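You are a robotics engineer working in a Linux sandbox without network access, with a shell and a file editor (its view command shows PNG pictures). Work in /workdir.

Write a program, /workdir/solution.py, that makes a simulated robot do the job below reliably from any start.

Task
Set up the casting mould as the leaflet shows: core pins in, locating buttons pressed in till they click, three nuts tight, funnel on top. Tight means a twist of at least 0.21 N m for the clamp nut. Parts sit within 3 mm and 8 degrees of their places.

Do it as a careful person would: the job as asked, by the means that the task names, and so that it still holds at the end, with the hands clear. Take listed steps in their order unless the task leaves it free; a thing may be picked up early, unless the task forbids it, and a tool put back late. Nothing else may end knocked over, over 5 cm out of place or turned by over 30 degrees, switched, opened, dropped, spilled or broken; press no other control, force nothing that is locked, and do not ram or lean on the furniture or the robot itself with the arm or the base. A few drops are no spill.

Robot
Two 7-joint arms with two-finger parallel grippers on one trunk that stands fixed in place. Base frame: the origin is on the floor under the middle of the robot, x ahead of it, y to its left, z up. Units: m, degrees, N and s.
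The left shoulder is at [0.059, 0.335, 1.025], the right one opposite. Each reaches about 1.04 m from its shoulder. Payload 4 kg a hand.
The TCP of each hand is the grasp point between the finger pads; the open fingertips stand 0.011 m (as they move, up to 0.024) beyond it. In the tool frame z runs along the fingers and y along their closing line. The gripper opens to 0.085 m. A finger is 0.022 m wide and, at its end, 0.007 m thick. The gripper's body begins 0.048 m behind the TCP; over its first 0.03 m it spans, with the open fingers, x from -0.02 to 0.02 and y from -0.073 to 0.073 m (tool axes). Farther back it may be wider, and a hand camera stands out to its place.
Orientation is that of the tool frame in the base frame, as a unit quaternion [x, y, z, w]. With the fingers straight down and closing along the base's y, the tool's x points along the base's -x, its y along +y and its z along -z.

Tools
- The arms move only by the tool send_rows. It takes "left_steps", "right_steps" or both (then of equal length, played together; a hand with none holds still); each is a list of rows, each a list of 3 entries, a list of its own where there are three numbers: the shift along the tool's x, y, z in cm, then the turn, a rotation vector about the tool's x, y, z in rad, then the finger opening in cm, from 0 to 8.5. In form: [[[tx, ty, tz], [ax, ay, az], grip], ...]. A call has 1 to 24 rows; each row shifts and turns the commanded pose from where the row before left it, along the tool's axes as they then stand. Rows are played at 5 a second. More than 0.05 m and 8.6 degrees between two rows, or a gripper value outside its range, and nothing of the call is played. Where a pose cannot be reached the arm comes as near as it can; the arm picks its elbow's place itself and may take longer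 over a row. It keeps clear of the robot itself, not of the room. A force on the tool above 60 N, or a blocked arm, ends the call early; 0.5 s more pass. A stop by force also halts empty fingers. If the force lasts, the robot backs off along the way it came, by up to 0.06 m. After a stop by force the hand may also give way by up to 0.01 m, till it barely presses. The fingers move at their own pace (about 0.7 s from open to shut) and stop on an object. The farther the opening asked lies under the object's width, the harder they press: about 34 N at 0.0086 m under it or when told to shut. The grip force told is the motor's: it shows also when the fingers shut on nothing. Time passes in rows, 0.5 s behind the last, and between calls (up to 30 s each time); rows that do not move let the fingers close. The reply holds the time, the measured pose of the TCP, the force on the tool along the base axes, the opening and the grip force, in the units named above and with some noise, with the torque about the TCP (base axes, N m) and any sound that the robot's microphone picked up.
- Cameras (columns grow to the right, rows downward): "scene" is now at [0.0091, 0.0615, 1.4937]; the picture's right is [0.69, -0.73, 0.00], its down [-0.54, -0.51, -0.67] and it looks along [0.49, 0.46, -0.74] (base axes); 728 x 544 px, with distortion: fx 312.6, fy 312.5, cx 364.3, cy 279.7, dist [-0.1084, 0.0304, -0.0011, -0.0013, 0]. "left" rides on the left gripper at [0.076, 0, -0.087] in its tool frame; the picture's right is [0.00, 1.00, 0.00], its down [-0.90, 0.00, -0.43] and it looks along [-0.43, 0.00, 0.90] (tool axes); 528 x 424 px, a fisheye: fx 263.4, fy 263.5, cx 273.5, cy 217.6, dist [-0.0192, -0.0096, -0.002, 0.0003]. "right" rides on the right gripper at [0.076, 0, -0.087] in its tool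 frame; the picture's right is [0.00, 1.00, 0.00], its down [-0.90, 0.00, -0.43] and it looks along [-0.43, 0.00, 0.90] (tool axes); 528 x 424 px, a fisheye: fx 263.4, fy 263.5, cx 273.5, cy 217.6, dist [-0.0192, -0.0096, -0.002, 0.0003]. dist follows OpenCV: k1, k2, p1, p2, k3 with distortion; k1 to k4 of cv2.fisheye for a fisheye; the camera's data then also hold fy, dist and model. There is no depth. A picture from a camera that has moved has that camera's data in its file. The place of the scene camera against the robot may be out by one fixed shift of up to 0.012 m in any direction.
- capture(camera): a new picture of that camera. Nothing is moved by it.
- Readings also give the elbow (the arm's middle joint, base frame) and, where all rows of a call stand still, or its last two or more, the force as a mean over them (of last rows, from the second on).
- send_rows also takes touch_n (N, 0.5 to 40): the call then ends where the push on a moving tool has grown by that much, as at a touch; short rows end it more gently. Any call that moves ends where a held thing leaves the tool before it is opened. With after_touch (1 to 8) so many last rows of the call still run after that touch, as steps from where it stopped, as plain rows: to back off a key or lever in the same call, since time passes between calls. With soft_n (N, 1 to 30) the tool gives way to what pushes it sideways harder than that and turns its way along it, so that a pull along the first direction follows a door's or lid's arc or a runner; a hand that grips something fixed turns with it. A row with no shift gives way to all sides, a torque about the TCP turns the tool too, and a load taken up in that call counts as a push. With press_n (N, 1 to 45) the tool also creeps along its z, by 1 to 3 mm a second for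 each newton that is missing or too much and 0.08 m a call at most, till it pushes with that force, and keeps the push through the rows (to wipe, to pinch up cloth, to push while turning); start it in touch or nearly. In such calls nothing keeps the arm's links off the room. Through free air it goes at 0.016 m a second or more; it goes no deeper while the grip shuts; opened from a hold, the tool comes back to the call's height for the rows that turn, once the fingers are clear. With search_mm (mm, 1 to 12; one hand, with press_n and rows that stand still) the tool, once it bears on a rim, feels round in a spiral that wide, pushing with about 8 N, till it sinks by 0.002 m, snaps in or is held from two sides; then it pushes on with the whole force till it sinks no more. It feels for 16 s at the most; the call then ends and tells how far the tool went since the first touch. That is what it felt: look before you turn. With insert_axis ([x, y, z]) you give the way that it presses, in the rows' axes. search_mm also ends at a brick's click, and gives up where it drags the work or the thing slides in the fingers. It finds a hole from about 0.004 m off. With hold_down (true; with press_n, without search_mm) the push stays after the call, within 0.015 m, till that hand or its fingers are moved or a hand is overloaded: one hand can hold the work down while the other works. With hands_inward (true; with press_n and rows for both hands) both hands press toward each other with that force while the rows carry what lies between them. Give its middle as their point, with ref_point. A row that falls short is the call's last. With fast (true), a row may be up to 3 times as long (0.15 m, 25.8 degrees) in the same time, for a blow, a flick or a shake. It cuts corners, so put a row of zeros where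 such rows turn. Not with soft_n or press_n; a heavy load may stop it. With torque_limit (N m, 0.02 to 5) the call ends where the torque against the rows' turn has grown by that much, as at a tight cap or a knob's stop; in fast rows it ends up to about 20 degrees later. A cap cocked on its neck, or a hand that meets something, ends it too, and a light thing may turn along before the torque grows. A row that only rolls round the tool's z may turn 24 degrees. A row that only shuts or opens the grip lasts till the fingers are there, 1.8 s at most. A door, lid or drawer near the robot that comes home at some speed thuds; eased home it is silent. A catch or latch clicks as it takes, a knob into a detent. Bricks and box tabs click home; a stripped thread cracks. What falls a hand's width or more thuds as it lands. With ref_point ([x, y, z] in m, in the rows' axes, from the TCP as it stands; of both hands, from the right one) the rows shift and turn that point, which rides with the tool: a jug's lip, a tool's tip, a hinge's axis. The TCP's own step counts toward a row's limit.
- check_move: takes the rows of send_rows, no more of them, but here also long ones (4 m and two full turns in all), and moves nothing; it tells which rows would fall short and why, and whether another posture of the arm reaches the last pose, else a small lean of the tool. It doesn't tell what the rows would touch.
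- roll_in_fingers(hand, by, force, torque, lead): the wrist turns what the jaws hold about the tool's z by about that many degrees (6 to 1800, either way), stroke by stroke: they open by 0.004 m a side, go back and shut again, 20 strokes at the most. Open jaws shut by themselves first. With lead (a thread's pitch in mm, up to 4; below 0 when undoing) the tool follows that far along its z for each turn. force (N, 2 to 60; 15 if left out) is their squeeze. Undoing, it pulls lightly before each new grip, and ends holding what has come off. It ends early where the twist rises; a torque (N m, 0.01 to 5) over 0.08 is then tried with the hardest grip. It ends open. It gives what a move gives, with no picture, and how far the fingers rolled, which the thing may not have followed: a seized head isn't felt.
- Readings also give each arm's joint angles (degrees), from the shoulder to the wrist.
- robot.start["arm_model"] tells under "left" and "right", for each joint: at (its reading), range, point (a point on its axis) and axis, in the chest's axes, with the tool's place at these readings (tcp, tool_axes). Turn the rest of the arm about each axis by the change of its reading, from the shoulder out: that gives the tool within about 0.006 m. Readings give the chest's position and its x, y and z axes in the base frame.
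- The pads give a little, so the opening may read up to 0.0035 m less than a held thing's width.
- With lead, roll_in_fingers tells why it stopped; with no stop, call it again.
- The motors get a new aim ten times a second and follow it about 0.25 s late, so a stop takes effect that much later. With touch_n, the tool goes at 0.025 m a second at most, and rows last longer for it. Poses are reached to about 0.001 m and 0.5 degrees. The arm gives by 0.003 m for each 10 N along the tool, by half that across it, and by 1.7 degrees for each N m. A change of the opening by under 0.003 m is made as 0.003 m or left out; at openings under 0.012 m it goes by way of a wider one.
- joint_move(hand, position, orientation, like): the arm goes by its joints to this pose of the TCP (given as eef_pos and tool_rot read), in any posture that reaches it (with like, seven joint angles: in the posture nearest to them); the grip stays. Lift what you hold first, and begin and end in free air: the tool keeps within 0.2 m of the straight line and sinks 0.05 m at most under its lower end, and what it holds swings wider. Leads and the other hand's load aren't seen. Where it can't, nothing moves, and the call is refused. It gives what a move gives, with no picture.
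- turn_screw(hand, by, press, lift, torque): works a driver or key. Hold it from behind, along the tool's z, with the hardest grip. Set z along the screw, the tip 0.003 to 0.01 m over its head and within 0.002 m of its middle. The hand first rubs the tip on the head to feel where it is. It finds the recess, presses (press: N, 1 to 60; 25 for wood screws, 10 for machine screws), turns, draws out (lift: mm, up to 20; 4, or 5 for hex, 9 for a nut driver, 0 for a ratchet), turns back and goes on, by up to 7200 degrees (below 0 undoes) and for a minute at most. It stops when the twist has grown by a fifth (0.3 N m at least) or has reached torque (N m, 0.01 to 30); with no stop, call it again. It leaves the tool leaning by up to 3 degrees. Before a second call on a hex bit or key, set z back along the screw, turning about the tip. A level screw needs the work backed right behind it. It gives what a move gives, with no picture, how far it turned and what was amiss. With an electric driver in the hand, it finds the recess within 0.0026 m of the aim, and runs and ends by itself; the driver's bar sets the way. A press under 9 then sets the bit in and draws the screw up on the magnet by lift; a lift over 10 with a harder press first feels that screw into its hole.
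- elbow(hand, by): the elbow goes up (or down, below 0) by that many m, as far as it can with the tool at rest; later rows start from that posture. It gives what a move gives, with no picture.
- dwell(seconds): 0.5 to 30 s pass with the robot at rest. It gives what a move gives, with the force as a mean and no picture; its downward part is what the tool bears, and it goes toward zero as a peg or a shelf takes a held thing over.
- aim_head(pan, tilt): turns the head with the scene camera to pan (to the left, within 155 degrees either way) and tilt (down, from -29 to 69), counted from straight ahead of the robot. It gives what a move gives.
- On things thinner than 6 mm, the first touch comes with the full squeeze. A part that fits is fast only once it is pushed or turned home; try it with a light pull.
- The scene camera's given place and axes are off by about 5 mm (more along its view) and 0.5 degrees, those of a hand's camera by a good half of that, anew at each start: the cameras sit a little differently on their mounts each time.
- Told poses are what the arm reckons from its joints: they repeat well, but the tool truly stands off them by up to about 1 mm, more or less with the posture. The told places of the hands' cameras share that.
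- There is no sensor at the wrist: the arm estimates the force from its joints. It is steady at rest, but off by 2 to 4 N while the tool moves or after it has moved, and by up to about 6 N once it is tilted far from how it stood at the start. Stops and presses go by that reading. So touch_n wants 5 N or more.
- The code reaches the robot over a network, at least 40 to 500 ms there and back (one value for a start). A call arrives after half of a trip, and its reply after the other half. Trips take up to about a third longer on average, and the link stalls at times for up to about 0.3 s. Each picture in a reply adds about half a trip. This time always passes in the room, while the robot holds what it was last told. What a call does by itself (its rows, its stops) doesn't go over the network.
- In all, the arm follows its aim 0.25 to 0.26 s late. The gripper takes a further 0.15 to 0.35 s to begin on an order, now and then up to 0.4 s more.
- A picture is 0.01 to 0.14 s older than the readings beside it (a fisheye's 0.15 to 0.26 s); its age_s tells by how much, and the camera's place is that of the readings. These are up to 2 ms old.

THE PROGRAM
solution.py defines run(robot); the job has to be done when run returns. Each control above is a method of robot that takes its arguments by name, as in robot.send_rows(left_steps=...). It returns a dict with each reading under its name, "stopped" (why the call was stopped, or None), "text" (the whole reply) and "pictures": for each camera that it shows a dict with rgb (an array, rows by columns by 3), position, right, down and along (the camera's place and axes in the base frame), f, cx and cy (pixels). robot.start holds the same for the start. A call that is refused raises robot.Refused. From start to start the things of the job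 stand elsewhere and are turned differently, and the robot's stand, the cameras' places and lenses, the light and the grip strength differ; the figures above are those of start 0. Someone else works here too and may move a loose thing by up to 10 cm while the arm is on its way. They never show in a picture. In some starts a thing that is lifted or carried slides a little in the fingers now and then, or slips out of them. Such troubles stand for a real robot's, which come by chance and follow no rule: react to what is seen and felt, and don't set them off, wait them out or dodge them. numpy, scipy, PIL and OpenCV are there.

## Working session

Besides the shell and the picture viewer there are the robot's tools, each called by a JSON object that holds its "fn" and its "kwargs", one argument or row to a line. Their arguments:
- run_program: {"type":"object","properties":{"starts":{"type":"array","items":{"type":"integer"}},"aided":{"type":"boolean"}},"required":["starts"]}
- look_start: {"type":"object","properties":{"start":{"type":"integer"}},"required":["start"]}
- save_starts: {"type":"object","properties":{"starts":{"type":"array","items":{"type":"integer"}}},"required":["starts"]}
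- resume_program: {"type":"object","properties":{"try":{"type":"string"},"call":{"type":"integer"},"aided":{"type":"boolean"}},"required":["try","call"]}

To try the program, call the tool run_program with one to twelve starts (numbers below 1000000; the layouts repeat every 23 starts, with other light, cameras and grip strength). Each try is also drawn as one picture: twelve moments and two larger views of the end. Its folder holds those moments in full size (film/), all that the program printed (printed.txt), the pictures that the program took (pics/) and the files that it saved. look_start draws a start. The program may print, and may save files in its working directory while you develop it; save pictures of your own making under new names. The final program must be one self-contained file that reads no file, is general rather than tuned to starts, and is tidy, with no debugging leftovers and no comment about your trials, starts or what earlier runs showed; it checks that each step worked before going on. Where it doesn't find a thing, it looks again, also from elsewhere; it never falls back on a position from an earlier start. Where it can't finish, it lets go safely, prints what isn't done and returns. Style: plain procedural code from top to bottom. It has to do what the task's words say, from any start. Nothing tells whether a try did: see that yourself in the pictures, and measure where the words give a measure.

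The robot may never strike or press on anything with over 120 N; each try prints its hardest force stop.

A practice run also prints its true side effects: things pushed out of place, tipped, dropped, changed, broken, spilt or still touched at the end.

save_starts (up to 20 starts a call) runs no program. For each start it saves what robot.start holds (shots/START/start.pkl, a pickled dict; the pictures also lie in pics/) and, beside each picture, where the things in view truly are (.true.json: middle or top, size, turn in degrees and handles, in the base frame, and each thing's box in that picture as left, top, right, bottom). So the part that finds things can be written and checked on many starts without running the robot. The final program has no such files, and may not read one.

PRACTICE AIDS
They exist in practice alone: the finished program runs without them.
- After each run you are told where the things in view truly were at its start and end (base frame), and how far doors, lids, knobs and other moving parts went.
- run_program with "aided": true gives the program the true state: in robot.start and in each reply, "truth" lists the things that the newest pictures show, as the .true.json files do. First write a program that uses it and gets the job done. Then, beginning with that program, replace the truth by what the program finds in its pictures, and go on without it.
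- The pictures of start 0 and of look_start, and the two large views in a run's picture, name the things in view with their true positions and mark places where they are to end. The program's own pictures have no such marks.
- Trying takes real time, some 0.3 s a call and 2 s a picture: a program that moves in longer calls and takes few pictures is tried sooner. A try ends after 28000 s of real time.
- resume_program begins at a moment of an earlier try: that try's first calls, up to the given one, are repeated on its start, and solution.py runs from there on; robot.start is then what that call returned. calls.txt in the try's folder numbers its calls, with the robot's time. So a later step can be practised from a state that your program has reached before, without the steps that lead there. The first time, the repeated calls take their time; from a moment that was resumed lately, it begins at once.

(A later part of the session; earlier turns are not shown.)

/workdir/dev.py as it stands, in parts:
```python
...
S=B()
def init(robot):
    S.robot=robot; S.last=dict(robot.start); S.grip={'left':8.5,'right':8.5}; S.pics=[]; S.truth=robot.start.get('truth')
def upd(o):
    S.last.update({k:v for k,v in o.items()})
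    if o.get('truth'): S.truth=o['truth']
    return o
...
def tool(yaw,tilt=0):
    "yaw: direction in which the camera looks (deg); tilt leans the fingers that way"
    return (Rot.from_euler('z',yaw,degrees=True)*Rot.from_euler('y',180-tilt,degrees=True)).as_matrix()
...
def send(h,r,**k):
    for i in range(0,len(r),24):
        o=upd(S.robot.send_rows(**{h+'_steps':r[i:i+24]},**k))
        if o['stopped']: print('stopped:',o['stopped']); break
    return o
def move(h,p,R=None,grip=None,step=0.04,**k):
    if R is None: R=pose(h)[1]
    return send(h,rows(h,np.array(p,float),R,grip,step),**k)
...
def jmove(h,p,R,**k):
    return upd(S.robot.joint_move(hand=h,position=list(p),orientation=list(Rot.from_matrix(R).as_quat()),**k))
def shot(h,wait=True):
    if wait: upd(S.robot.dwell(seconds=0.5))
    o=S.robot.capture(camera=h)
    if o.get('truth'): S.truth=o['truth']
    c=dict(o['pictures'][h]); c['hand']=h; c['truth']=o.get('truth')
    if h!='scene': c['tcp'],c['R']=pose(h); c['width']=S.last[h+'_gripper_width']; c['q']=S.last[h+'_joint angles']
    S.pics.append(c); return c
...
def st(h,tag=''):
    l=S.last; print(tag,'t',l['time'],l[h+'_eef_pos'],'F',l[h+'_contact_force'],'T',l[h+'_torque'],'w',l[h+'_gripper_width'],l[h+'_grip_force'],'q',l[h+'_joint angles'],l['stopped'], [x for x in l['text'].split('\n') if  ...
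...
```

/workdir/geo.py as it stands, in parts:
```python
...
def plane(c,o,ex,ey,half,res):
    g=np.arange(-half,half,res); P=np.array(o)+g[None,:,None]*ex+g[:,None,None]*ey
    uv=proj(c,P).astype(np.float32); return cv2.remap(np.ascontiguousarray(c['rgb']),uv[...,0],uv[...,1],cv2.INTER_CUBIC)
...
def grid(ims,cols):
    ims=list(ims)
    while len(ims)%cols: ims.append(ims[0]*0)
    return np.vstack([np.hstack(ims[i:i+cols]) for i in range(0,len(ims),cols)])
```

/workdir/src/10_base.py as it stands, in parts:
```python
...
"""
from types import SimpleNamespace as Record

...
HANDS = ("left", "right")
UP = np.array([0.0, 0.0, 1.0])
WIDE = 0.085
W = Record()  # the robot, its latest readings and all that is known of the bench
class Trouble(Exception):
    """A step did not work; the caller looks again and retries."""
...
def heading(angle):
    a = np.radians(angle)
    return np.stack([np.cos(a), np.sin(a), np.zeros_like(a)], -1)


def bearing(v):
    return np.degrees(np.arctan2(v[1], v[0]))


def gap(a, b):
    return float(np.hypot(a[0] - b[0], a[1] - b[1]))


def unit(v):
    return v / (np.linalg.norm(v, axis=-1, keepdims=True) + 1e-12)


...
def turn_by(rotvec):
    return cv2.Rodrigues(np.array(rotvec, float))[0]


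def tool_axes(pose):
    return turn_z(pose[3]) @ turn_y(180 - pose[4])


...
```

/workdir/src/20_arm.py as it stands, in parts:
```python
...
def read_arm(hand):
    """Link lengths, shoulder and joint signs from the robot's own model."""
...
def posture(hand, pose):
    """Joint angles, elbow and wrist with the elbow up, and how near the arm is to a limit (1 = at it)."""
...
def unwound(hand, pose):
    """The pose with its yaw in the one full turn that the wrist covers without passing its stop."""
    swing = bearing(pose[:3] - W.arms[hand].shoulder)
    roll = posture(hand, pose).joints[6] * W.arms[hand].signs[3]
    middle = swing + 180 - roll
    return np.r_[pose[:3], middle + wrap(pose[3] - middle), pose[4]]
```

```bash
cd /workdir; cat > e3.py <<'E'
import time
def run(robot):
    init(robot)
    h='left'
    t=time.time()
    move(h,[0.55,0.35,1.0],tool(30)); print(S.last['left_eef_pos'],time.time()-t)
    P=lambda: np.round((np.array(S.last['left_eef_pos'])-[0.55,0.35,1.0])*1000,1)
    upd(robot.dwell(seconds=1)); print('dwell',P())
    for ax in (0,2):
      for d in [0.03]*8+[-0.03]*8+[0.1]*3+[-0.1]*3:
        v=[0,0,0]; v[ax]=d
        send(h,[[v,[0,0,0],8.5]]); print(d,P(),end='; ')
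      print()
    print(time.time()-t)
    move(h,[0.45,0.55,1.1],tool(120),step=0.02); print(S.last['left_eef_pos'],S.last['left_tool_rot'],time.time()-t,S.last['time'])
    move(h,[0.55,0.35,1.0],tool(30),step=0.02); print(P(),time.time()-t,S.last['time'])
    upd(robot.dwell(seconds=1)); print('dwell',P(),time.time()-t)
    shot(h,False); print(time.time()-t)
    jmove(h,[0.55,0.35,1.0],tool(-30));print(P(),time.time()-t,S.last['time'])
    st(h)
E
cat dev.py e3.py > solution.py
```

```text
(no output)
```

{"fn": "run_program", "kwargs": {
  "starts": [22],
  "aided": true
}}

```text
start 22: the program ran to its end; ended at 47 s after 51 calls; force stops 0; side effects: none; picture: runs/009_start22/film.png
truly, at the start (base frame, m): mould table middle [0.535, 0.39, 0.907], turned -90.0 degrees; lower mould half middle [0.435, 0.56, 0.878], turned -70.0 degrees; core pin middle [0.343, 0.421, 0.882], turned -126.0 degrees; core pin middle [0.516, 0.279, 0.882], turned 46.0 degrees; core pin middle [0.388, 0.25, 0.882], turned 68.0 degrees; upper mould half middle [0.613, 0.57, 0.878], turned -105.0 degrees; clamp plate middle [0.433, 0.73, 0.874], turned -87.0 degrees; pouring funnel middle [0.653, 0.341, 0.893], turned -84.0 degrees; locating button middle [0.346, 0.723, 0.877], turned -92.0 degrees; locating button middle [0.428, 0.288, 0.877], turned -37.0 degrees; locating button middle [0.619, 0.255, 0.877], turned 167.0 degrees; clamp nut middle [0.73, 0.304, 0.877], turned 48.0 degrees; clamp nut middle [0.818, 0.334, 0.877], turned -10.0 degrees; clamp nut middle [0.801, 0.248, 0.877], turned -68.0 degrees; fan setting middle [0.581, -0.1, 0.807], turned -90.0 degrees
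truly, at the end (base frame, m): mould table middle [0.535, 0.39, 0.907], turned -90.0 degrees; lower mould half middle [0.435, 0.56, 0.878], turned -70.0 degrees; core pin middle [0.343, 0.421, 0.882], turned -126.0 degrees; core pin middle [0.516, 0.279, 0.882], turned 46.0 degrees; core pin middle [0.388, 0.25, 0.882], turned 68.0 degrees; upper mould half middle [0.613, 0.57, 0.878], turned -105.0 degrees; clamp plate middle [0.433, 0.73, 0.874], turned -87.0 degrees; pouring funnel middle [0.653, 0.341, 0.893], turned -84.0 degrees; locating button middle [0.346, 0.723, 0.877], turned -92.0 degrees; locating button middle [0.428, 0.288, 0.877], turned -37.0 degrees; locating button middle [0.619, 0.255, 0.877], turned 167.0 degrees; clamp nut middle [0.73, 0.304, 0.877], turned 48.0 degrees; clamp nut middle [0.818, 0.334, 0.877], turned -10.0 degrees; clamp nut middle [0.801, 0.248, 0.877], turned -68.0 degrees; top drawer middle [0.543, 0.53, 0.738], slid to 0.0 (shut 0.0, open 0.445); leaflet middle [0.801, 0.6, 1.003], turned -90.0 degrees
truly, parts that move: top drawer slides from 0 (shut) to 445 (open) mm: 0 at the start, 0 to 0 on the way, 0 at the end
[0.5507, 0.3503, 1.0] 1.7791552543640137
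dwell [0.3 0.1 0.3]
0.03 [ 0.2 -0.1  0.4]; 0.03 [-0.8 -0.1  0.3]; 0.03 [-0.7 -0.4  0.2]; 0.03 [-0.7 -0.4  0.3]; 0.03 [-1.3 -1.   0.1]; 0.03 [-0.9 -0.6  0. ]; 0.03 [-1.8 -1.2 -0.1]; 0.03 [-1.7 -1.2  0. ]; -0.03 [-1.7 -1.2  0. ]; -0.03 [-1.7 -1.2  0. ]; -0.03 [-0.9 -0.5  0. ]; -0.03 [-1.  -0.5 -0.1]; -0.03 [-1.  -0.5  0. ]; -0.03 [-0.4  0.2  0. ]; -0.03 [-0.5  0.2 -0.2]; -0.03 [-0.5  0.2 -0.1]; 0.1 [-1.2 -0.2 -0.3]; 0.1 [-2.1 -1.1 -0.1]; 0.1 [-2.6 -1.8 -0.1]; -0.1 [-1.9 -1.   0. ]; -0.1 [-1.2 -0.3  0. ]; -0.1 [-0.4  0.3  0. ]; 
0.03 [-0.5  0.4  0. ]; 0.03 [-0.4  0.3 -1.1]; 0.03 [-0.4  0.4 -1.1]; 0.03 [-0.4  0.4 -1. ]; 0.03 [-0.4  0.4 -1. ]; 0.03 [-0.5  0.5 -2. ]; 0.03 [-0.5  0.5 -2. ]; 0.03 [-0.5  0.5 -1.9]; -0.03 [-0.5  0.5 -1.9]; -0.03 [-0.5  0.5 -1.9]; -0.03 [-0.5  0.5 -1.9]; -0.03 [-0.4  0.5 -1.1]; -0.03 [-0.4  0.4 -1.1]; -0.03 [-0.4  0.4 -1.1]; -0.03 [-0.4  0.4 -1.1]; -0.03 [-0.5  0.5  0. ]; 0.1 [-0.5  0.3 -0.9]; 0.1 [-0.6  0.2 -2.2]; 0.1 [-0.2 -0.1 -3.4]; -0.1 [-0.2  0.  -2.4]; -0.1 [-0.2  0.2 -1.3]; -0.1 [-0.3  0.3 -0.2]; 
28.597787857055664
[0.5118, 0.4237, 1.0368] [-0.524, 0.852, 0.001, 0.0] 29.61170792579651 41.0
[-22.8  45.   21.8] 30.285597562789917 42.2
dwell [-23.   45.2  21.7] 31.090888738632202
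32.69456768035889
[-0.1 -0.1  0.2] 34.76876163482666 47.1
 t 47.1 [0.5499, 0.3499, 1.0002] F [-0.8, 1.9, -0.5] T [-0.2, -0.03, 0.09] w 0.0851 0.0 q [30.8, 34.8, 58.1, 81.3, -29.4, 80.2, -122.3] None []
```

```bash
cd /workdir; cat > src/30_room.py <<'E'


# ---------------------------------------------------------------- keeping clear of things

def tip_reach(opening):
    """How far the fingertips stand beyond the TCP; they swing forward as they shut."""
    return np.sqrt(0.0575 ** 2 - (opening / 2 - 0.0057) ** 2) - 0.0332


def hand_balls(opening):
    """The hand as balls [x, y, z, radius] in the tool frame; the first 48 are the two pads."""
    half, tip = opening * 500, tip_reach(opening) * 1000
    outer = 63 - 8 * (1 - opening / WIDE)
    finger = [(x, half + 3.5, tip - 3.5 - 4.4 * k, 3.5) for x in (-7.8, 0, 7.8) for k in range(8)]
    links = [(x, half + 8.5, tip - 11 - 6 * k, 5) for x in (-3, 3) for k in range(6)]
    links += [(x, half + y, tip - z, 7) for x in (-6.5, 6.5) for y, z in ((8, 44), (16, 47), (25, 50))]
    for s in np.linspace(0.17, 1, 6):
        links.append((0, (half + 25) * (1 - s) + outer * s, (tip - 50) * (1 - s) - (70 + half * 0.45) * s, 9))
        links += [(x, (half + 7.5) * (1 - s) + 13 * s, (tip - 48) * (1 - s) - 78 * s, 7) for x in (-12.5, 12.5)]
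    links += [(0, 20, -70, 20), (0, 40, -86, 16), (-38, 8, -96, 16), (-38, 8, -112, 16), (50, 26, -155, 25)]
    body = [(0, 0, -68, 20), (80, 0, -98, 20), (55, 0, -112, 12), (50, 0, -155, 25)]
    body += [(x, y, -110, 14) for x, y, _ in 25 * heading(np.arange(0, 360, 45))]
    body += [(0, 0, -z, 41 if z < 200 else 49) for z in range(135, 320, 30)]
    mirror = np.array([1, -1, 1, 1])
    return np.vstack([finger, finger * mirror, links, links * mirror, body]) / 1000


def post(centre, radius, top):
    return [centre[0], centre[1], 0, 0, 0, radius, top]


def block(centre, yaw, half_length, half_width, top):
    return [centre[0], centre[1], yaw, half_length, half_width, 0, top]


def distances(points, solids):
    """Distance from each point to the nearest of the upright solids made by post() and block()."""
    solids = np.asarray(solids)
    dx, dy = points[:, :1] - solids[:, 0], points[:, 1:2] - solids[:, 1]
    c, s = np.cos(np.radians(solids[:, 2])), np.sin(np.radians(solids[:, 2]))
    u, v = np.abs(dx * c + dy * s) - solids[:, 3], np.abs(dy * c - dx * s) - solids[:, 4]
    side = np.hypot(np.maximum(u, 0), np.maximum(v, 0)) + np.minimum(np.maximum(u, v), 0) - solids[:, 5]
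    above = points[:, 2:] - solids[:, 6]
    return (np.hypot(np.maximum(side, 0), np.maximum(above, 0)) + np.minimum(np.maximum(side, above), 0)).min(1)


def clearance(hand, pose, balls, solids):
    """Least distance of hand, load and forearm from the solids; -1 if the pose is out of reach."""
    arm = posture(hand, pose)
    if arm.strain > 1:
        return -1.0
    forearm = np.linspace(arm.wrist, arm.elbow, 5)
    points = np.vstack([balls[:, :3] @ tool_axes(pose).T + pose[:3], forearm])
    return float((distances(points, solids) - np.r_[balls[:, 3], [0.06] * 5]).min())


def effort(a, b):
    return np.linalg.norm(a[:3] - b[:3]) + 0.0012 * abs(a[3] - b[3]) + 0.002 * abs(a[4] - b[4])


def find_way(hand, start, goal, balls, solids, margin=0.012):
    """The shortest chain of straight moves that stays in reach and clear, or None."""
    shoulder = W.arms[hand].shoulder
    nodes = [start, goal]
    tilts = {start[4], goal[4]} | (set() if W.arms[hand].held else {0.0})
    for end in (start, goal):
        inward = heading(bearing(shoulder - end[:3]))
        for lift in (0.0, 0.03, 0.07, 0.12, 0.2, 0.3):
            for pull in (-0.1, 0.0, 0.04, 0.1, 0.22):
                nodes += [np.r_[end[:3] + lift * UP + pull * inward, end[3], tilt] for tilt in tilts]
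    nodes = nodes[:2] + [n for n in nodes[2:] if clearance(hand, n, balls, solids) > margin]
    ends = [(end, clearance(hand, end, balls, solids)) for end in (start, goal)]

    def free(a, b):
        count = int(effort(a, b) / 0.012) + 2
        for s in sorted(np.linspace(0, 1, count + 1)[1:-1], key=lambda s: abs(s - 0.5)):
            pose = a + s * (b - a)
            need = min([margin] + [room - 0.001 + 0.15 * effort(pose, end) for end, room in ends])
            if clearance(hand, pose, balls, solids) < need:
                return False
        return True

    ways, offers = {}, [(0.0, 0.0, 0, [])]
    for _ in range(1500):
        if not offers:
            break
        _, cost, i, before = heapq.heappop(offers)
        if i in ways or (before and not free(nodes[before[-1]], nodes[i])):
            continue
        ways[i] = before + [i]
        if i == 1:
            return [nodes[k] for k in ways[i][1:]]
        for k, node in enumerate(nodes):
            if k not in ways:
                total = cost + effort(nodes[i], node) + 0.03
                heapq.heappush(offers, (total + 1.3 * effort(node, goal), total, k, ways[i]))
    return None
E
cat > src/40_move.py <<'E'


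# ---------------------------------------------------------------- moving

def call(control, **arguments):
    reply = getattr(W.robot, control)(**arguments)
    W.now.update(reply)
    return reply


def measured(hand):
    return np.array(W.now[hand + "_eef_pos"]), Rotation.from_quat(W.now[hand + "_tool_rot"]).as_matrix()


def width(hand):
    return W.now[hand + "_gripper_width"]


def where(hand):
    position, axes = measured(hand)
    yaw = bearing(axes[:, 1]) - 90
    tilt = np.degrees(np.arctan2(axes[:, 2] @ heading(yaw), -axes[2, 2]))
    return unwound(hand, np.r_[position, yaw, tilt])


def rows_through(hand, poses, pace):
    """Rows that lead from the pose last commanded through the poses, pace metres a row at most."""
    position, axes = W.arms[hand].command
    last, rows = np.r_[position, where(hand)[3:]], []
    for pose in poses:
        step = pose - last
        count = int(max(np.linalg.norm(step[:3]) / pace, np.hypot(*step[3:]) / min(8.0, 330 * pace))) + 1
        for k in range(1, count + 1):
            then = last + step * k / count
            turn = Rotation.from_matrix(axes.T @ tool_axes(then)).as_rotvec()
            rows.append([(100 * axes.T @ (then[:3] - position)).tolist(), turn.tolist(), 100 * W.arms[hand].opening])
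            position, axes = then[:3], tool_axes(then)
        last = pose
    return rows


def follow(hand, poses, pace=0.04, **options):
    """Moves in straight lines through the poses. Tells why the move was stopped, if it was."""
    arm = W.arms[hand]
    rows = rows_through(hand, poses, pace)
    stopped = None
    for first in range(0, len(rows), 24):
        stopped = call("send_rows", **{hand + "_steps": rows[first:first + 24]}, **options)["stopped"]
        if stopped:
            break
    arm.command = (poses[-1][:3], tool_axes(poses[-1]))
    position, axes = measured(hand)
    if stopped or np.linalg.norm(position - arm.command[0]) > 0.003 or np.abs(axes - arm.command[1]).max() > 0.03:
        arm.command = (position, axes)
    return stopped


def settle(hand, pose, within=0.00035):
    """Goes to the pose and trims away what the joints' friction leaves."""
    arm = W.arms[hand]
    follow(hand, [pose], pace=0.02)
    for _ in range(4):
        position, axes = measured(hand)
        if np.linalg.norm(position - pose[:3]) < within:
            break
        arm.command = (arm.command[0] + 0.8 * (position - pose[:3]), arm.command[1])
        follow(hand, [pose])


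def set_opening(hand, opening):
    W.arms[hand].opening = opening
    call("send_rows", **{hand + "_steps": [[[0, 0, 0], [0, 0, 0], 100 * opening]]})


def swing_to(hand, pose):
    """Moves by the joints, into the elbow-up posture that the plans assume."""
    call("joint_move", hand=hand, position=pose[:3].tolist(), like=posture(hand, pose).joints.tolist(),
         orientation=Rotation.from_matrix(tool_axes(pose)).as_quat().tolist())
    W.arms[hand].command = measured(hand)


def rest_pose(hand):
    side = 1 if hand == "left" else -1
    place = W.arms[hand].shoulder + 0.36 * heading(40 * side) + 0.2 * UP
    return unwound(hand, np.r_[place, -10 * side, 0])
E
sed -i 's/^from types import SimpleNamespace as Record/import heapq\nfrom types import SimpleNamespace as Record/' src/10_base.py
cat > e4.py <<'E'

import pickle,time
def shot(hand,tag):
    call('dwell',seconds=0.5)
    o=W.robot.capture(camera=hand); c=dict(o['pictures'][hand]); c.update(hand=hand,tag=tag,truth=o.get('truth'))
    if hand!='scene': c.update(tool=measured(hand),width=width(hand),q=W.now[hand+'_joint angles'],pose=where(hand))
    PICS.append(c)
PICS=[]
def run(robot):
    W.robot=robot; W.now=dict(robot.start); W.arms={h:read_arm(h) for h in HANDS}
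    for h in HANDS:
        W.arms[h].command=measured(h)
        swing_to(h,rest_pose(h))
    shot('scene','scene')
    tr=robot.start['truth']+PICS[0]['truth']
    L=np.array([t for t in tr if t['name']=='lower mould half'][0]['centre'])
    T=np.array([t for t in tr if t['name']=='mould table'][0]['centre'])
    first=min(HANDS,key=lambda h:gap(W.arms[h].shoulder,L)); main=min(HANDS,key=lambda h:gap(W.arms[h].shoulder,T))
    balls=hand_balls(WIDE)
    def go(h,pose,top):
        pose=unwound(h,pose)
        way=find_way(h,where(h),pose,balls,[block(L,0,2,2,top)])
        if way is None: print('no way',pose.round(2),posture(h,pose).joints.round()); return False
        s=follow(h,way); e=np.array(W.now[h+'_joint angles'])-posture(h,pose).joints
        print(h,len(way),s,(where(h)-pose).round(3)[:4],e.round())
        return True
    for h in dict.fromkeys((first,main)):
        A=L if h==first else T
        sh=W.arms[h].shoulder; az=bearing(A-sh); r=min(gap(A,sh),0.5)
        sg=1 if h=='right' else -1
        for rel,tilt,dr in((35,25,0),(90,10,-0.05),(270,10,-0.05),(325,25,0)):
            if go(h,np.r_[sh[:2]+(r+dr)*heading(az)[:2],1.19,az+sg*rel,tilt],1.14): shot(h,'over')
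        follow(h,find_way(h,where(h),rest_pose(h),balls,[block(L,0,2,2,1.14)]))
    pickle.dump(PICS,open('pics.pkl','wb'))
E
cat > mk.sh <<'E'
#!/bin/bash
cat src/*.py "$@" > solution.py
E
chmod +x mk.sh; ./mk.sh e4.py
```

```text
(no output)
```

{"fn": "run_program", "kwargs": {
  "starts": [1,4,22],
  "aided": true
}}

```text
start 1: the program ran to its end; ended at 51 s after 19 calls; force stops 0; side effects: none; picture: runs/010_start1/film.png
truly, at the start (base frame, m): mould table middle [0.39, -0.535, 0.907], turned 180.0 degrees; lower mould half middle [0.56, -0.435, 0.878], turned -160.0 degrees; core pin middle [0.759, -0.408, 0.882], turned 125.0 degrees; core pin middle [0.273, -0.516, 0.882], turned 97.0 degrees; core pin middle [0.247, -0.388, 0.882], turned -159.0 degrees; upper mould half middle [0.57, -0.613, 0.878], turned 165.0 degrees; clamp plate middle [0.778, -0.555, 0.874], turned -119.0 degrees; pouring funnel middle [0.304, -0.694, 0.893], turned -89.0 degrees; locating button middle [0.692, -0.435, 0.877], turned -77.0 degrees; locating button middle [0.243, -0.444, 0.877], turned -144.0 degrees; locating button middle [0.281, -0.45, 0.877], turned -90.0 degrees; clamp nut middle [0.42, -0.653, 0.877], turned -180.0 degrees; clamp nut middle [0.289, -0.408, 0.877], turned 178.0 degrees; clamp nut middle [0.344, -0.839, 0.877], turned 74.0 degrees; top drawer middle [0.53, -0.543, 0.738], slid to 0.0 (shut 0.0, open 0.445); leaflet middle [0.6, -0.801, 1.003], turned 180.0 degrees
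truly, at the end (base frame, m): mould table middle [0.39, -0.535, 0.907], turned 180.0 degrees; lower mould half middle [0.56, -0.435, 0.878], turned -160.0 degrees; core pin middle [0.759, -0.408, 0.882], turned 125.0 degrees; core pin middle [0.273, -0.516, 0.882], turned 97.0 degrees; core pin middle [0.247, -0.388, 0.882], turned -159.0 degrees; upper mould half middle [0.57, -0.613, 0.878], turned 165.0 degrees; clamp plate middle [0.778, -0.555, 0.874], turned -119.0 degrees; pouring funnel middle [0.304, -0.694, 0.893], turned -89.0 degrees; locating button middle [0.692, -0.435, 0.877], turned -77.0 degrees; locating button middle [0.243, -0.444, 0.877], turned -144.0 degrees; locating button middle [0.281, -0.45, 0.877], turned -90.0 degrees; clamp nut middle [0.42, -0.653, 0.877], turned -180.0 degrees; clamp nut middle [0.289, -0.408, 0.877], turned 178.0 degrees; clamp nut middle [0.344, -0.839, 0.877], turned 74.0 degrees; leaflet middle [0.6, -0.801, 1.003], turned 180.0 degrees
truly, parts that move: top drawer slides from 0 (shut) to 445 (open) mm: 0 at the start, 0 to 0 on the way, 0 at the end
right 1 None [-0.    -0.001  0.001 -0.232] [-4.  0. -5. -0.  1. -0. -1.]
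right 1 None [-0.    -0.001  0.     0.055] [ -8.   1. -14.  -0.   5.  -0.  -4.]
right 3 None [ 0.001 -0.001  0.001  0.242] [-24.   5. -47.  -1.  19.   5. -13.]
right 1 None [ 0.001 -0.     0.001  0.048] [-40.   9. -62.  -2.  23.   9. -15.]

start 4: the program ran to its end; ended at 104 s after 34 calls; force stops 0; side effects: none; picture: runs/010_start4/film.png
truly, at the start (base frame, m): mould table middle [0.619, -0.138, 0.907], turned -135.0 degrees; lower mould half middle [0.668, 0.053, 0.878], turned -115.0 degrees; core pin middle [0.64, -0.271, 0.882], turned -69.0 degrees; core pin middle [0.413, -0.114, 0.882], turned 20.0 degrees; core pin middle [0.428, -0.063, 0.882], turned -179.0 degrees; upper mould half middle [0.801, -0.066, 0.878], turned -150.0 degrees; clamp plate middle [0.855, 0.159, 0.874], turned -104.0 degrees; pouring funnel middle [0.716, -0.355, 0.893], turned 18.0 degrees; locating button middle [0.529, -0.214, 0.877], turned -61.0 degrees; locating button middle [0.458, -0.166, 0.877], turned -154.0 degrees; locating button middle [0.688, -0.267, 0.877], turned -131.0 degrees; clamp nut middle [0.617, -0.312, 0.877], turned -42.0 degrees; clamp nut middle [0.722, -0.205, 0.877], turned -121.0 degrees; clamp nut middle [0.566, -0.25, 0.877], turned 117.0 degrees
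truly, at the end (base frame, m): mould table middle [0.619, -0.138, 0.907], turned -135.0 degrees; lower mould half middle [0.668, 0.053, 0.878], turned -115.0 degrees; core pin middle [0.64, -0.271, 0.882], turned -69.0 degrees; core pin middle [0.413, -0.114, 0.882], turned 20.0 degrees; core pin middle [0.428, -0.063, 0.882], turned -179.0 degrees; upper mould half middle [0.801, -0.066, 0.878], turned -150.0 degrees; clamp plate middle [0.855, 0.159, 0.874], turned -104.0 degrees; pouring funnel middle [0.716, -0.355, 0.893], turned 18.0 degrees; locating button middle [0.529, -0.214, 0.877], turned -61.0 degrees; locating button middle [0.458, -0.166, 0.877], turned -154.0 degrees; locating button middle [0.688, -0.267, 0.877], turned -131.0 degrees; clamp nut middle [0.617, -0.312, 0.877], turned -42.0 degrees; clamp nut middle [0.722, -0.205, 0.877], turned -121.0 degrees; clamp nut middle [0.566, -0.25, 0.877], turned 117.0 degrees; fan setting middle [0.305, -0.517, 0.807], turned -135.0 degrees
left 1 None [0.002 0.002 0.    0.264] [-19.   2. -26.  -1.   8.  -1.  -6.]
left 1 None [ 0.001 -0.    -0.     0.15 ] [-18.   3. -33.  -1.  13.  -1. -10.]
left 2 None [ 0.001 -0.001 -0.001  0.144] [-29.  10. -64.  -2.  29.   9. -20.]
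left 1 None [ 0.001 -0.001 -0.001 -0.035] [-43.  14. -74.  -2.  30.  13. -20.]
right 1 None [ 0.001 -0.001 -0.002 -0.197] [-16.   1. -23.  -0.   7.  -1.  -5.]
right 1 None [-0.    -0.    -0.002 -0.183] [-18.   2. -32.  -0.  13.  -1.  -9.]
right 2 None [ 0.     0.    -0.002 -0.026] [-29.  11. -65.  -1.  29.   9. -20.]
right 1 None [ 0.     0.    -0.001  0.13 ] [-44.  14. -76.  -1.  32.  14. -21.]

start 22: the program ran to its end; ended at 44 s after 19 calls; force stops 0; side effects: none; picture: runs/010_start22/film.png
truly, at the start (base frame, m): mould table middle [0.535, 0.39, 0.907], turned -90.0 degrees; lower mould half middle [0.435, 0.56, 0.878], turned -70.0 degrees; core pin middle [0.343, 0.421, 0.882], turned -126.0 degrees; core pin middle [0.516, 0.279, 0.882], turned 46.0 degrees; core pin middle [0.388, 0.25, 0.882], turned 68.0 degrees; upper mould half middle [0.613, 0.57, 0.878], turned -105.0 degrees; clamp plate middle [0.433, 0.73, 0.874], turned -87.0 degrees; pouring funnel middle [0.653, 0.341, 0.893], turned -84.0 degrees; locating button middle [0.346, 0.723, 0.877], turned -92.0 degrees; locating button middle [0.428, 0.288, 0.877], turned -37.0 degrees; locating button middle [0.619, 0.255, 0.877], turned 167.0 degrees; clamp nut middle [0.73, 0.304, 0.877], turned 48.0 degrees; clamp nut middle [0.818, 0.334, 0.877], turned -10.0 degrees; clamp nut middle [0.801, 0.248, 0.877], turned -68.0 degrees; fan setting middle [0.581, -0.1, 0.807], turned -90.0 degrees
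truly, at the end (base frame, m): mould table middle [0.535, 0.39, 0.907], turned -90.0 degrees; lower mould half middle [0.435, 0.56, 0.878], turned -70.0 degrees; core pin middle [0.343, 0.421, 0.882], turned -126.0 degrees; core pin middle [0.516, 0.279, 0.882], turned 46.0 degrees; core pin middle [0.388, 0.25, 0.882], turned 68.0 degrees; upper mould half middle [0.613, 0.57, 0.878], turned -105.0 degrees; clamp plate middle [0.433, 0.73, 0.874], turned -87.0 degrees; pouring funnel middle [0.653, 0.341, 0.893], turned -84.0 degrees; locating button middle [0.346, 0.723, 0.877], turned -92.0 degrees; locating button middle [0.428, 0.288, 0.877], turned -37.0 degrees; locating button middle [0.619, 0.255, 0.877], turned 167.0 degrees; clamp nut middle [0.73, 0.304, 0.877], turned 48.0 degrees; clamp nut middle [0.818, 0.334, 0.877], turned -10.0 degrees; clamp nut middle [0.801, 0.248, 0.877], turned -68.0 degrees
left 1 None [-0.     0.     0.001 -0.067] [ 4.  0.  4. -0. -0.  1.  0.]
left 1 None [-0.001  0.     0.     0.113] [-0. -0.  0.  0. -0. -0.  0.]
left 2 None [-0.    -0.     0.001  0.095] [-23.   2. -32.  -1.   7.   2.  -7.]
left 1 None [ 0.    -0.     0.001  0.207] [-33.   2. -37.  -1.   5.   1.  -4.]
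```

```bash
cd /workdir; python3 - <<'E'
from geo import *
ims=[]
for s in (4,22):
    P=pickle.load(open(f'runs/010_start{s}/pics.pkl','rb'))
    L=[t for t in P[0]['truth'] if t['name']=='mould table'][0]
    a=np.radians(L['yaw']);u=np.array([np.cos(a),np.sin(a),0]);v=np.array([-np.sin(a),np.cos(a),0])
    o=np.r_[L['centre'][:2],0.87]-0.13*u+0.05*v
    for c in P[1:]:
        im=plane(c,o,u,-v,0.45,0.002)[:450,:450,::-1]
        ims.append(np.clip(im*(100/np.median(im[150:300,150:300])),0,255).astype(np.uint8))
cv2.imwrite('v/a.png',grid(ims,4))
E
```

```text
(no output)
```

View /workdir/v/a.png

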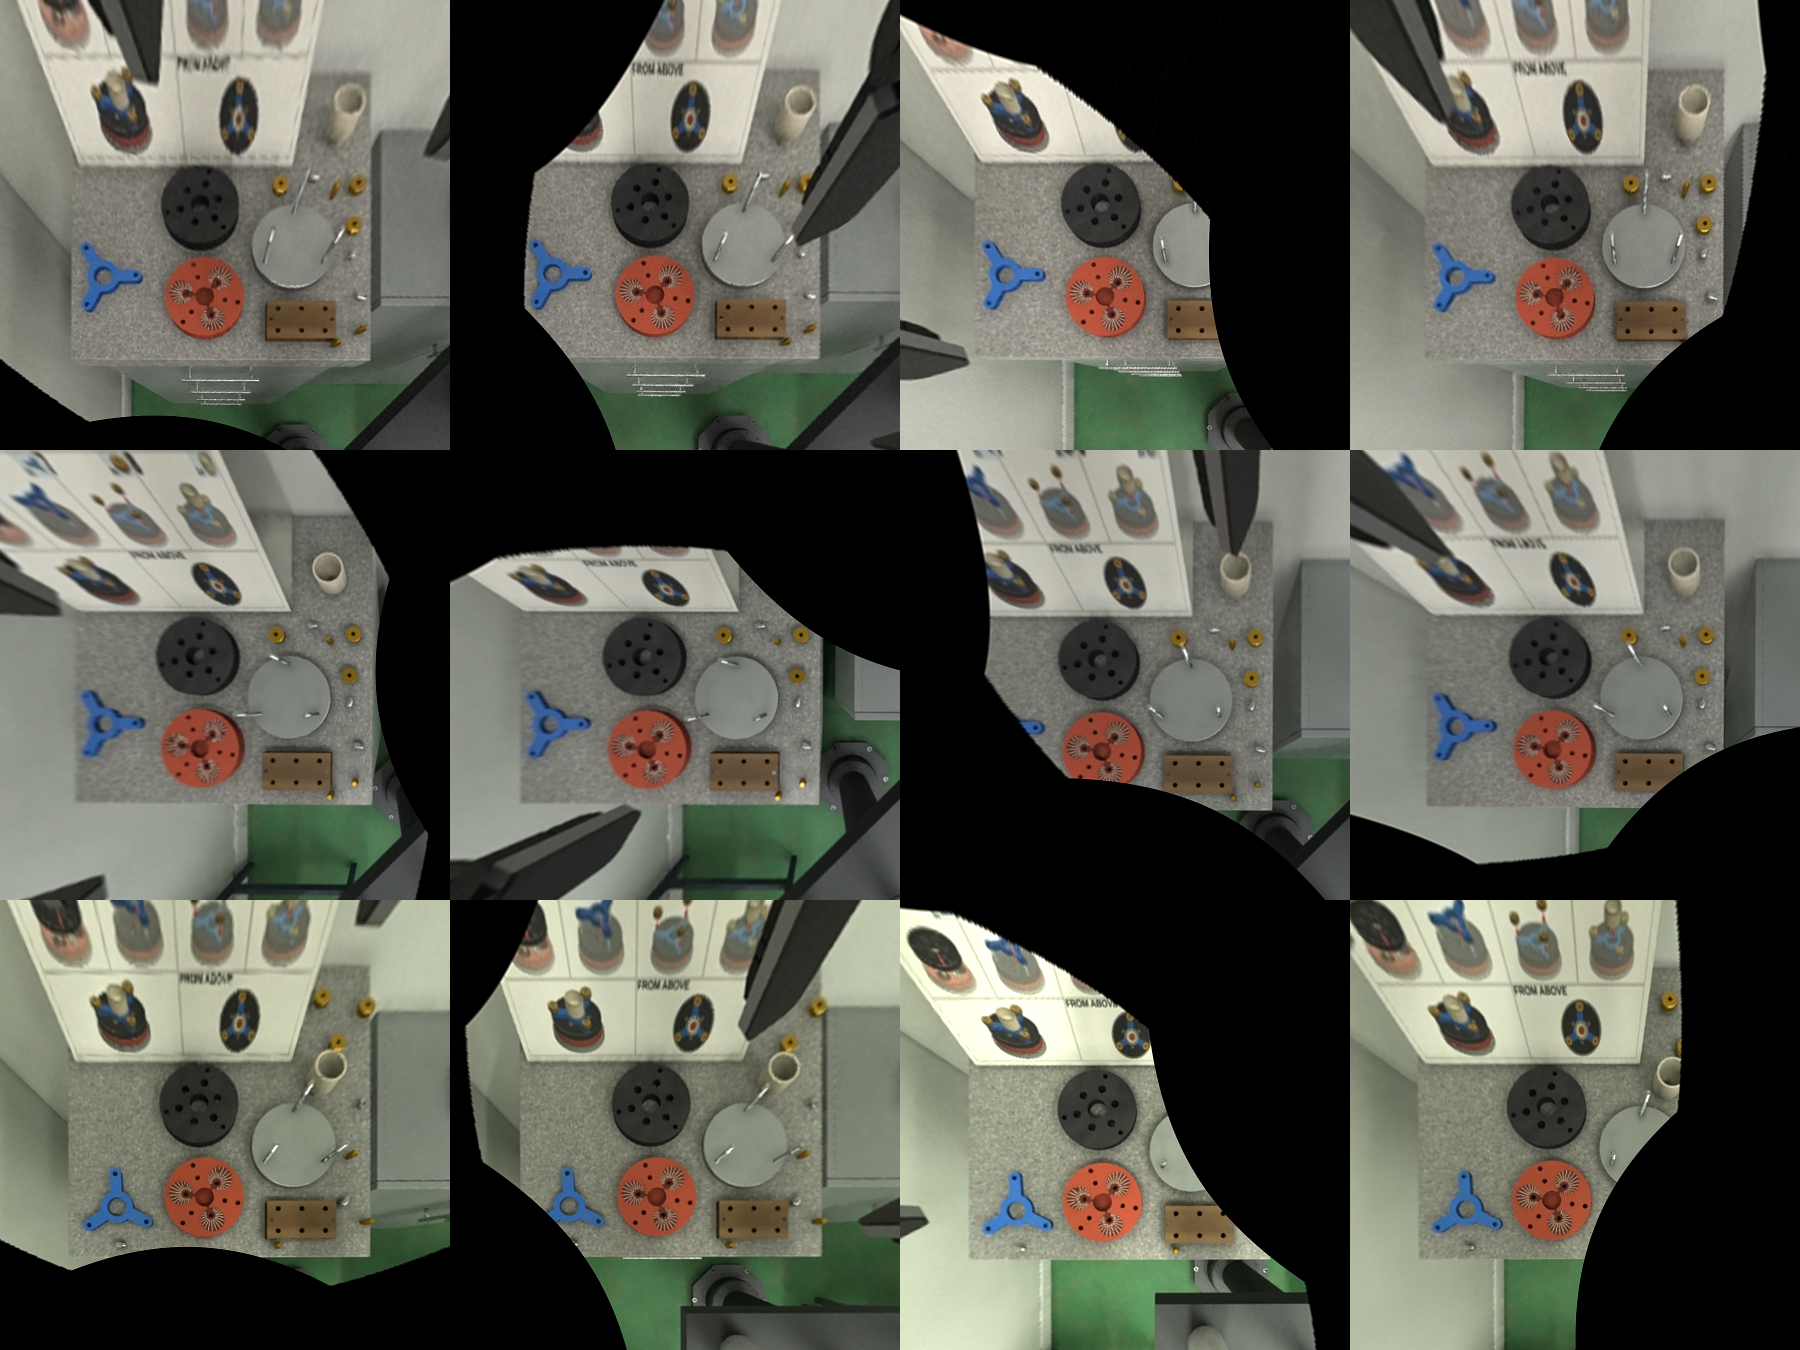

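```bash
cd /workdir; cat > src/50_camera.py <<'E'


# ---------------------------------------------------------------- cameras

def make_view(picture, hand=None, tool=None, opening=WIDE):
    """A picture with its lens and place; the pixels that the hand or the lens' rim hide are marked."""
    view = Record(hand=hand, lens=picture, rgb=picture["rgb"].astype(np.float32), channels={}, tool=tool,
                  told=(np.array(picture["position"], float),
                        np.array([picture["right"], picture["down"], picture["along"]], float).T))
    usable = np.ones(view.rgb.shape[:2], np.uint8)
    if hand:
        rows, columns = np.indices(usable.shape)
        usable[np.hypot(columns - picture["cx"], rows - picture["cy"]) > 0.97 * picture["f"]] = 0
        balls = hand_balls(opening)
        balls = balls[balls[:, 2] > -0.09]
        centres = balls[:, :3] @ tool[1].T + tool[0]
        sizes = 1.1 * picture["f"] * balls[:, 3] / np.linalg.norm(centres - eye(view)[0], axis=1)
        for pixel, size in zip(project(view, centres), sizes):
            cv2.circle(usable, (round(pixel[0]), round(pixel[1])), round(size) + 3, 0, -1)
    usable[:2] = usable[-2:] = usable[:, :2] = usable[:, -2:] = 0
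    view.usable = usable
    return view


def capture(hand):
    """A picture from a hand's camera, once the arm has come to rest."""
    call("dwell", seconds=0.5)
    return make_view(W.robot.capture(camera=hand)["pictures"][hand], hand, measured(hand), width(hand))


def eye(view, fix=None):
    """Place and axes of the camera, with the error of its mount taken out."""
    position, axes = view.told
    if fix is None and view.hand:
        fix = W.arms[view.hand].camera_fix
    return view.told if fix is None else (position + axes @ fix[:3], axes @ turn_by(fix[3:6]))


def lens_radius(lens, angle):
    """Distance from the picture's middle, in focal lengths, of a ray at this angle to the axis."""
    k = lens["dist"]
    if lens["model"] == "fisheye":
        return angle * np.polyval([k[3], k[2], k[1], k[0], 1], angle ** 2)
    slope = np.tan(np.minimum(angle, 1.3))
    return slope * np.polyval([k[4], k[1], k[0], 1], slope ** 2)


def project(view, points):
    position, axes = eye(view)
    local = (points - position) @ axes
    aside = np.hypot(local[..., 0], local[..., 1]) + 1e-12
    lens = view.lens
    scale = lens_radius(lens, np.minimum(np.arctan2(aside, local[..., 2]), 1.5)) / aside
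    return local[..., :2] * scale[..., None] * [lens["f"], lens["fy"]] + [lens["cx"], lens["cy"]]


def on_level(view, pixels, z, fix=None):
    """Where the rays through the pixels meet the level plane at height z."""
    lens = view.lens
    flat = (pixels - np.array([lens["cx"], lens["cy"]])) / [lens["f"], lens["fy"]]
    angles = np.linspace(0, 1.25, 500)
    angle = np.interp(np.linalg.norm(flat, axis=-1), lens_radius(lens, angles), angles)[..., None]
    position, axes = eye(view, fix)
    ray = np.concatenate([unit(flat) * np.sin(angle), np.cos(angle)], -1) @ axes.T
    return position + ray * ((z - position[2]) / np.minimum(ray[..., 2:], -1e-3))


def sample(image, pixels, method=cv2.INTER_LINEAR):
    return cv2.remap(image, pixels.astype(np.float32), None, method)


def level_grid(centre, z, half, step):
    offsets = np.arange(-half, half, step)
    x, y = np.meshgrid(centre[0] + offsets, centre[1] + offsets)
    return np.stack([x, y, np.full_like(x, z)], -1)


def from_above(view, grid):
    """The picture laid onto a level grid, and which of its cells the picture shows."""
    pixels = project(view, grid)
    return sample(view.rgb, pixels, cv2.INTER_CUBIC), sample(view.usable, pixels, cv2.INTER_NEAREST) > 0


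def blur(image, sigma):
    return cv2.GaussianBlur(np.asarray(image, np.float32), (0, 0), sigma)


def balance(view):
    """Scales the colours so that the grey bench top reads 1 in each."""
    colours, shown = from_above(view, level_grid(W.middle, W.top, 0.25, 0.005))
    colours = colours[shown] if shown.sum() > 200 else view.rgb[view.usable > 0]
    greyish = colours[np.ptp(colours, axis=1) < 0.3 * colours.max(1)]
    typical = np.median(greyish.mean(1))
    view.rgb = view.rgb / np.median(greyish[np.abs(greyish.mean(1) - typical) < 0.3 * typical], axis=0)
    view.rgb, view.channels = view.rgb.astype(np.float32), {}
    return view


def grain(view, grid, step):
    """The bench's fine pattern as seen from above, and where there is nothing but that pattern."""
    colours, shown = from_above(view, grid)
    light = np.log(np.maximum(colours.mean(2), 0.05))
    pattern = blur(light, 0.0008 / step) - blur(light, 0.004 / step)
    smooth = blur(colours, 0.002 / step)
    plain = shown & (np.abs(pattern) < 0.2) & (np.ptp(smooth, axis=2) < 0.17 * smooth.mean(2))
    plain &= (smooth.mean(2) > 0.55) & (smooth.mean(2) < 1.35)
    size = int(0.008 / step) | 1
    return pattern, cv2.erode(plain.astype(np.uint8), np.ones((size, size))) > 0


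def match_grain(views, step, reach):
    """Pixel pairs of the same bench spot in two views each."""
    grid = level_grid(W.middle, W.top, 0.42, step)
    grains = [grain(view, grid, step) for view in views]
    half, slack, matches = 14, int(reach / step) + 1, []
    spots = range(half + slack, len(grid) - half - slack, 2 * half - 6)
    for i, j in combinations(range(len(views)), 2):
        (first, first_plain), (second, second_plain) = grains[i], grains[j]
        pairs = []
        for row, column in product(spots, spots):
            patch = np.s_[row - half:row + half + 1, column - half:column + half + 1]
            if not (first_plain[patch].all() and second_plain[patch].mean() > 0.9):
                continue
            around = second[row - half - slack:row + half + slack + 1, column - half - slack:column + half + slack + 1]
            likeness = cv2.matchTemplate(around, first[patch], cv2.TM_CCOEFF_NORMED)
            _, best, _, (x, y) = cv2.minMaxLoc(likeness)
            if best > 0.5 and 0 < x < 2 * slack and 0 < y < 2 * slack:
                shift = [x + peak(*likeness[y, x - 1:x + 2]) - slack, y + peak(*likeness[y - 1:y + 2, x]) - slack, 0]
                pairs.append([grid[row, column], grid[row, column] + step * np.array(shift)])
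        if pairs:
            pairs = np.array(pairs)
            matches.append((views[i], views[j], project(views[i], pairs[:, 0]), project(views[j], pairs[:, 1])))
    return matches


def peak(before, at, after):
    """Offset of a parabola's top from the middle of three samples."""
    return np.clip(0.5 * (before - after) / np.minimum(before - 2 * at + after, -1e-9), -1, 1)


def calibrate(hand, views, step, reach):
    """Finds the camera's mounting error and the bench's height that make the views agree."""
    arm = W.arms[hand]
    matches = match_grain(views, step, reach)
    if sum(len(match[2]) for match in matches) < 25:
        raise Trouble("too little of the bench top is seen to set the camera by")

    def errors(x):
        apart = [(on_level(a, in_a, x[6], x) - on_level(b, in_b, x[6], x))[:, :2] for a, b, in_a, in_b in matches]
        return np.r_[np.concatenate(apart).ravel() / (0.25 * step), x[:3] / 0.004, x[3:6] / 0.008]

    guess = np.r_[np.zeros(6) if arm.camera_fix is None else arm.camera_fix, W.top]
    result = least_squares(errors, guess, loss="soft_l1", x_scale=0.001)
    result = least_squares(errors, result.x, loss="cauchy", x_scale=0.001)
    arm.camera_fix, W.top = result.x[:6], result.x[6]
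    return len(result.fun) // 2, np.median(np.abs(result.fun)) * 0.25 * step
E
sed -i 's/^import heapq/import heapq\nfrom itertools import combinations, product/' src/10_base.py
cat > off.py <<'E'
import pickle,glob,time,sys
exec(''.join(open(f).read() for f in sorted(glob.glob('/workdir/src/*.py'))))
def setup(start):
    d=pickle.load(open(f'/workdir/shots/{start%23}/start.pkl','rb'))
    W.__dict__.clear(); W.robot=Record(start=d); W.now=dict(d); W.arms={h:read_arm(h) for h in HANDS}
def true(P,name):
    out={}
    for c in P:
        for t in c.get('truth') or []:
            if t['name']==name: out[tuple(t['centre'])]=t
    return list(out.values())
def mv(c): return balance(make_view(c,c['hand'],c['tool'],c['width']))
def grid(ims,cols):
    ims=list(ims)
    while len(ims)%cols: ims.append(ims[0]*0)
    return np.vstack([np.hstack(ims[i:i+cols]) for i in range(0,len(ims),cols)])
def show(im): return np.clip(im[...,::-1]*110,0,255).astype(np.uint8).copy()
np.set_printoptions(suppress=True,linewidth=200,precision=2)
E
cat > t_cal.py <<'E'
exec(open('off.py').read())
for s in (1,4,22):
    setup(s); P=pickle.load(open(f'runs/010_start{s}/pics.pkl','rb'))
    W.middle=np.array(true(P,'lower mould half')[0]['centre'])
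    for h in HANDS:
        W.top=0.875
        V=[mv(c) for c in P if c['hand']==h]
        if not V: continue
        for step,reach in((0.0015,0.016),(0.0012,0.004),(0.0012,0.004)):
            t=time.time(); r=calibrate(h,V,step,reach); f=W.arms[h].camera_fix
            print(s,h,r[0],round(r[1]*1000,2),f[:3]*1000,np.degrees(f[3:]),round(W.top,4),round(time.time()-t,1))
v=mv(P[1]); im=show(v.rgb); im[v.usable==0,2]=150; cv2.imwrite('v/a.png',im)
E
python3 t_cal.py
```

```text
1 right 138 0.26 [-0.58 -4.1  -5.21] [-0.14  0.07  0.17] 0.8692 0.7
1 right 264 0.25 [-0.63 -4.34 -5.29] [-0.16  0.08  0.16] 0.8688 1.0
1 right 261 0.26 [-0.65 -4.32 -5.29] [-0.16  0.08  0.16] 0.8687 0.9
4 left 178 0.28 [-2.61 -0.36  4.01] [-0.23  0.14  0.  ] 0.8671 0.6
4 left 330 0.28 [-2.4  -0.38  3.88] [-0.26  0.13 -0.02] 0.868 0.8
4 left 331 0.29 [-2.4  -0.35  3.9 ] [-0.26  0.13 -0.02] 0.8681 0.7
4 right 151 0.35 [ 3.89 -0.58  3.17] [-0.18  0.21 -0.05] 0.8648 0.5
4 right 306 0.3 [ 3.85 -0.48  2.9 ] [-0.2   0.17  0.  ] 0.8657 0.8
4 right 315 0.32 [ 3.8  -0.37  2.83] [-0.2   0.18  0.  ] 0.866 0.8
22 left 194 0.17 [-1.7  -4.29  2.63] [ 0.01 -0.08  0.04] 0.8688 0.6
22 left 338 0.17 [-1.77 -4.27  2.81] [ 0.03 -0.09  0.06] 0.8685 0.9
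22 left 335 0.16 [-1.78 -4.23  2.84] [ 0.04 -0.09  0.06] 0.8685 0.7
```

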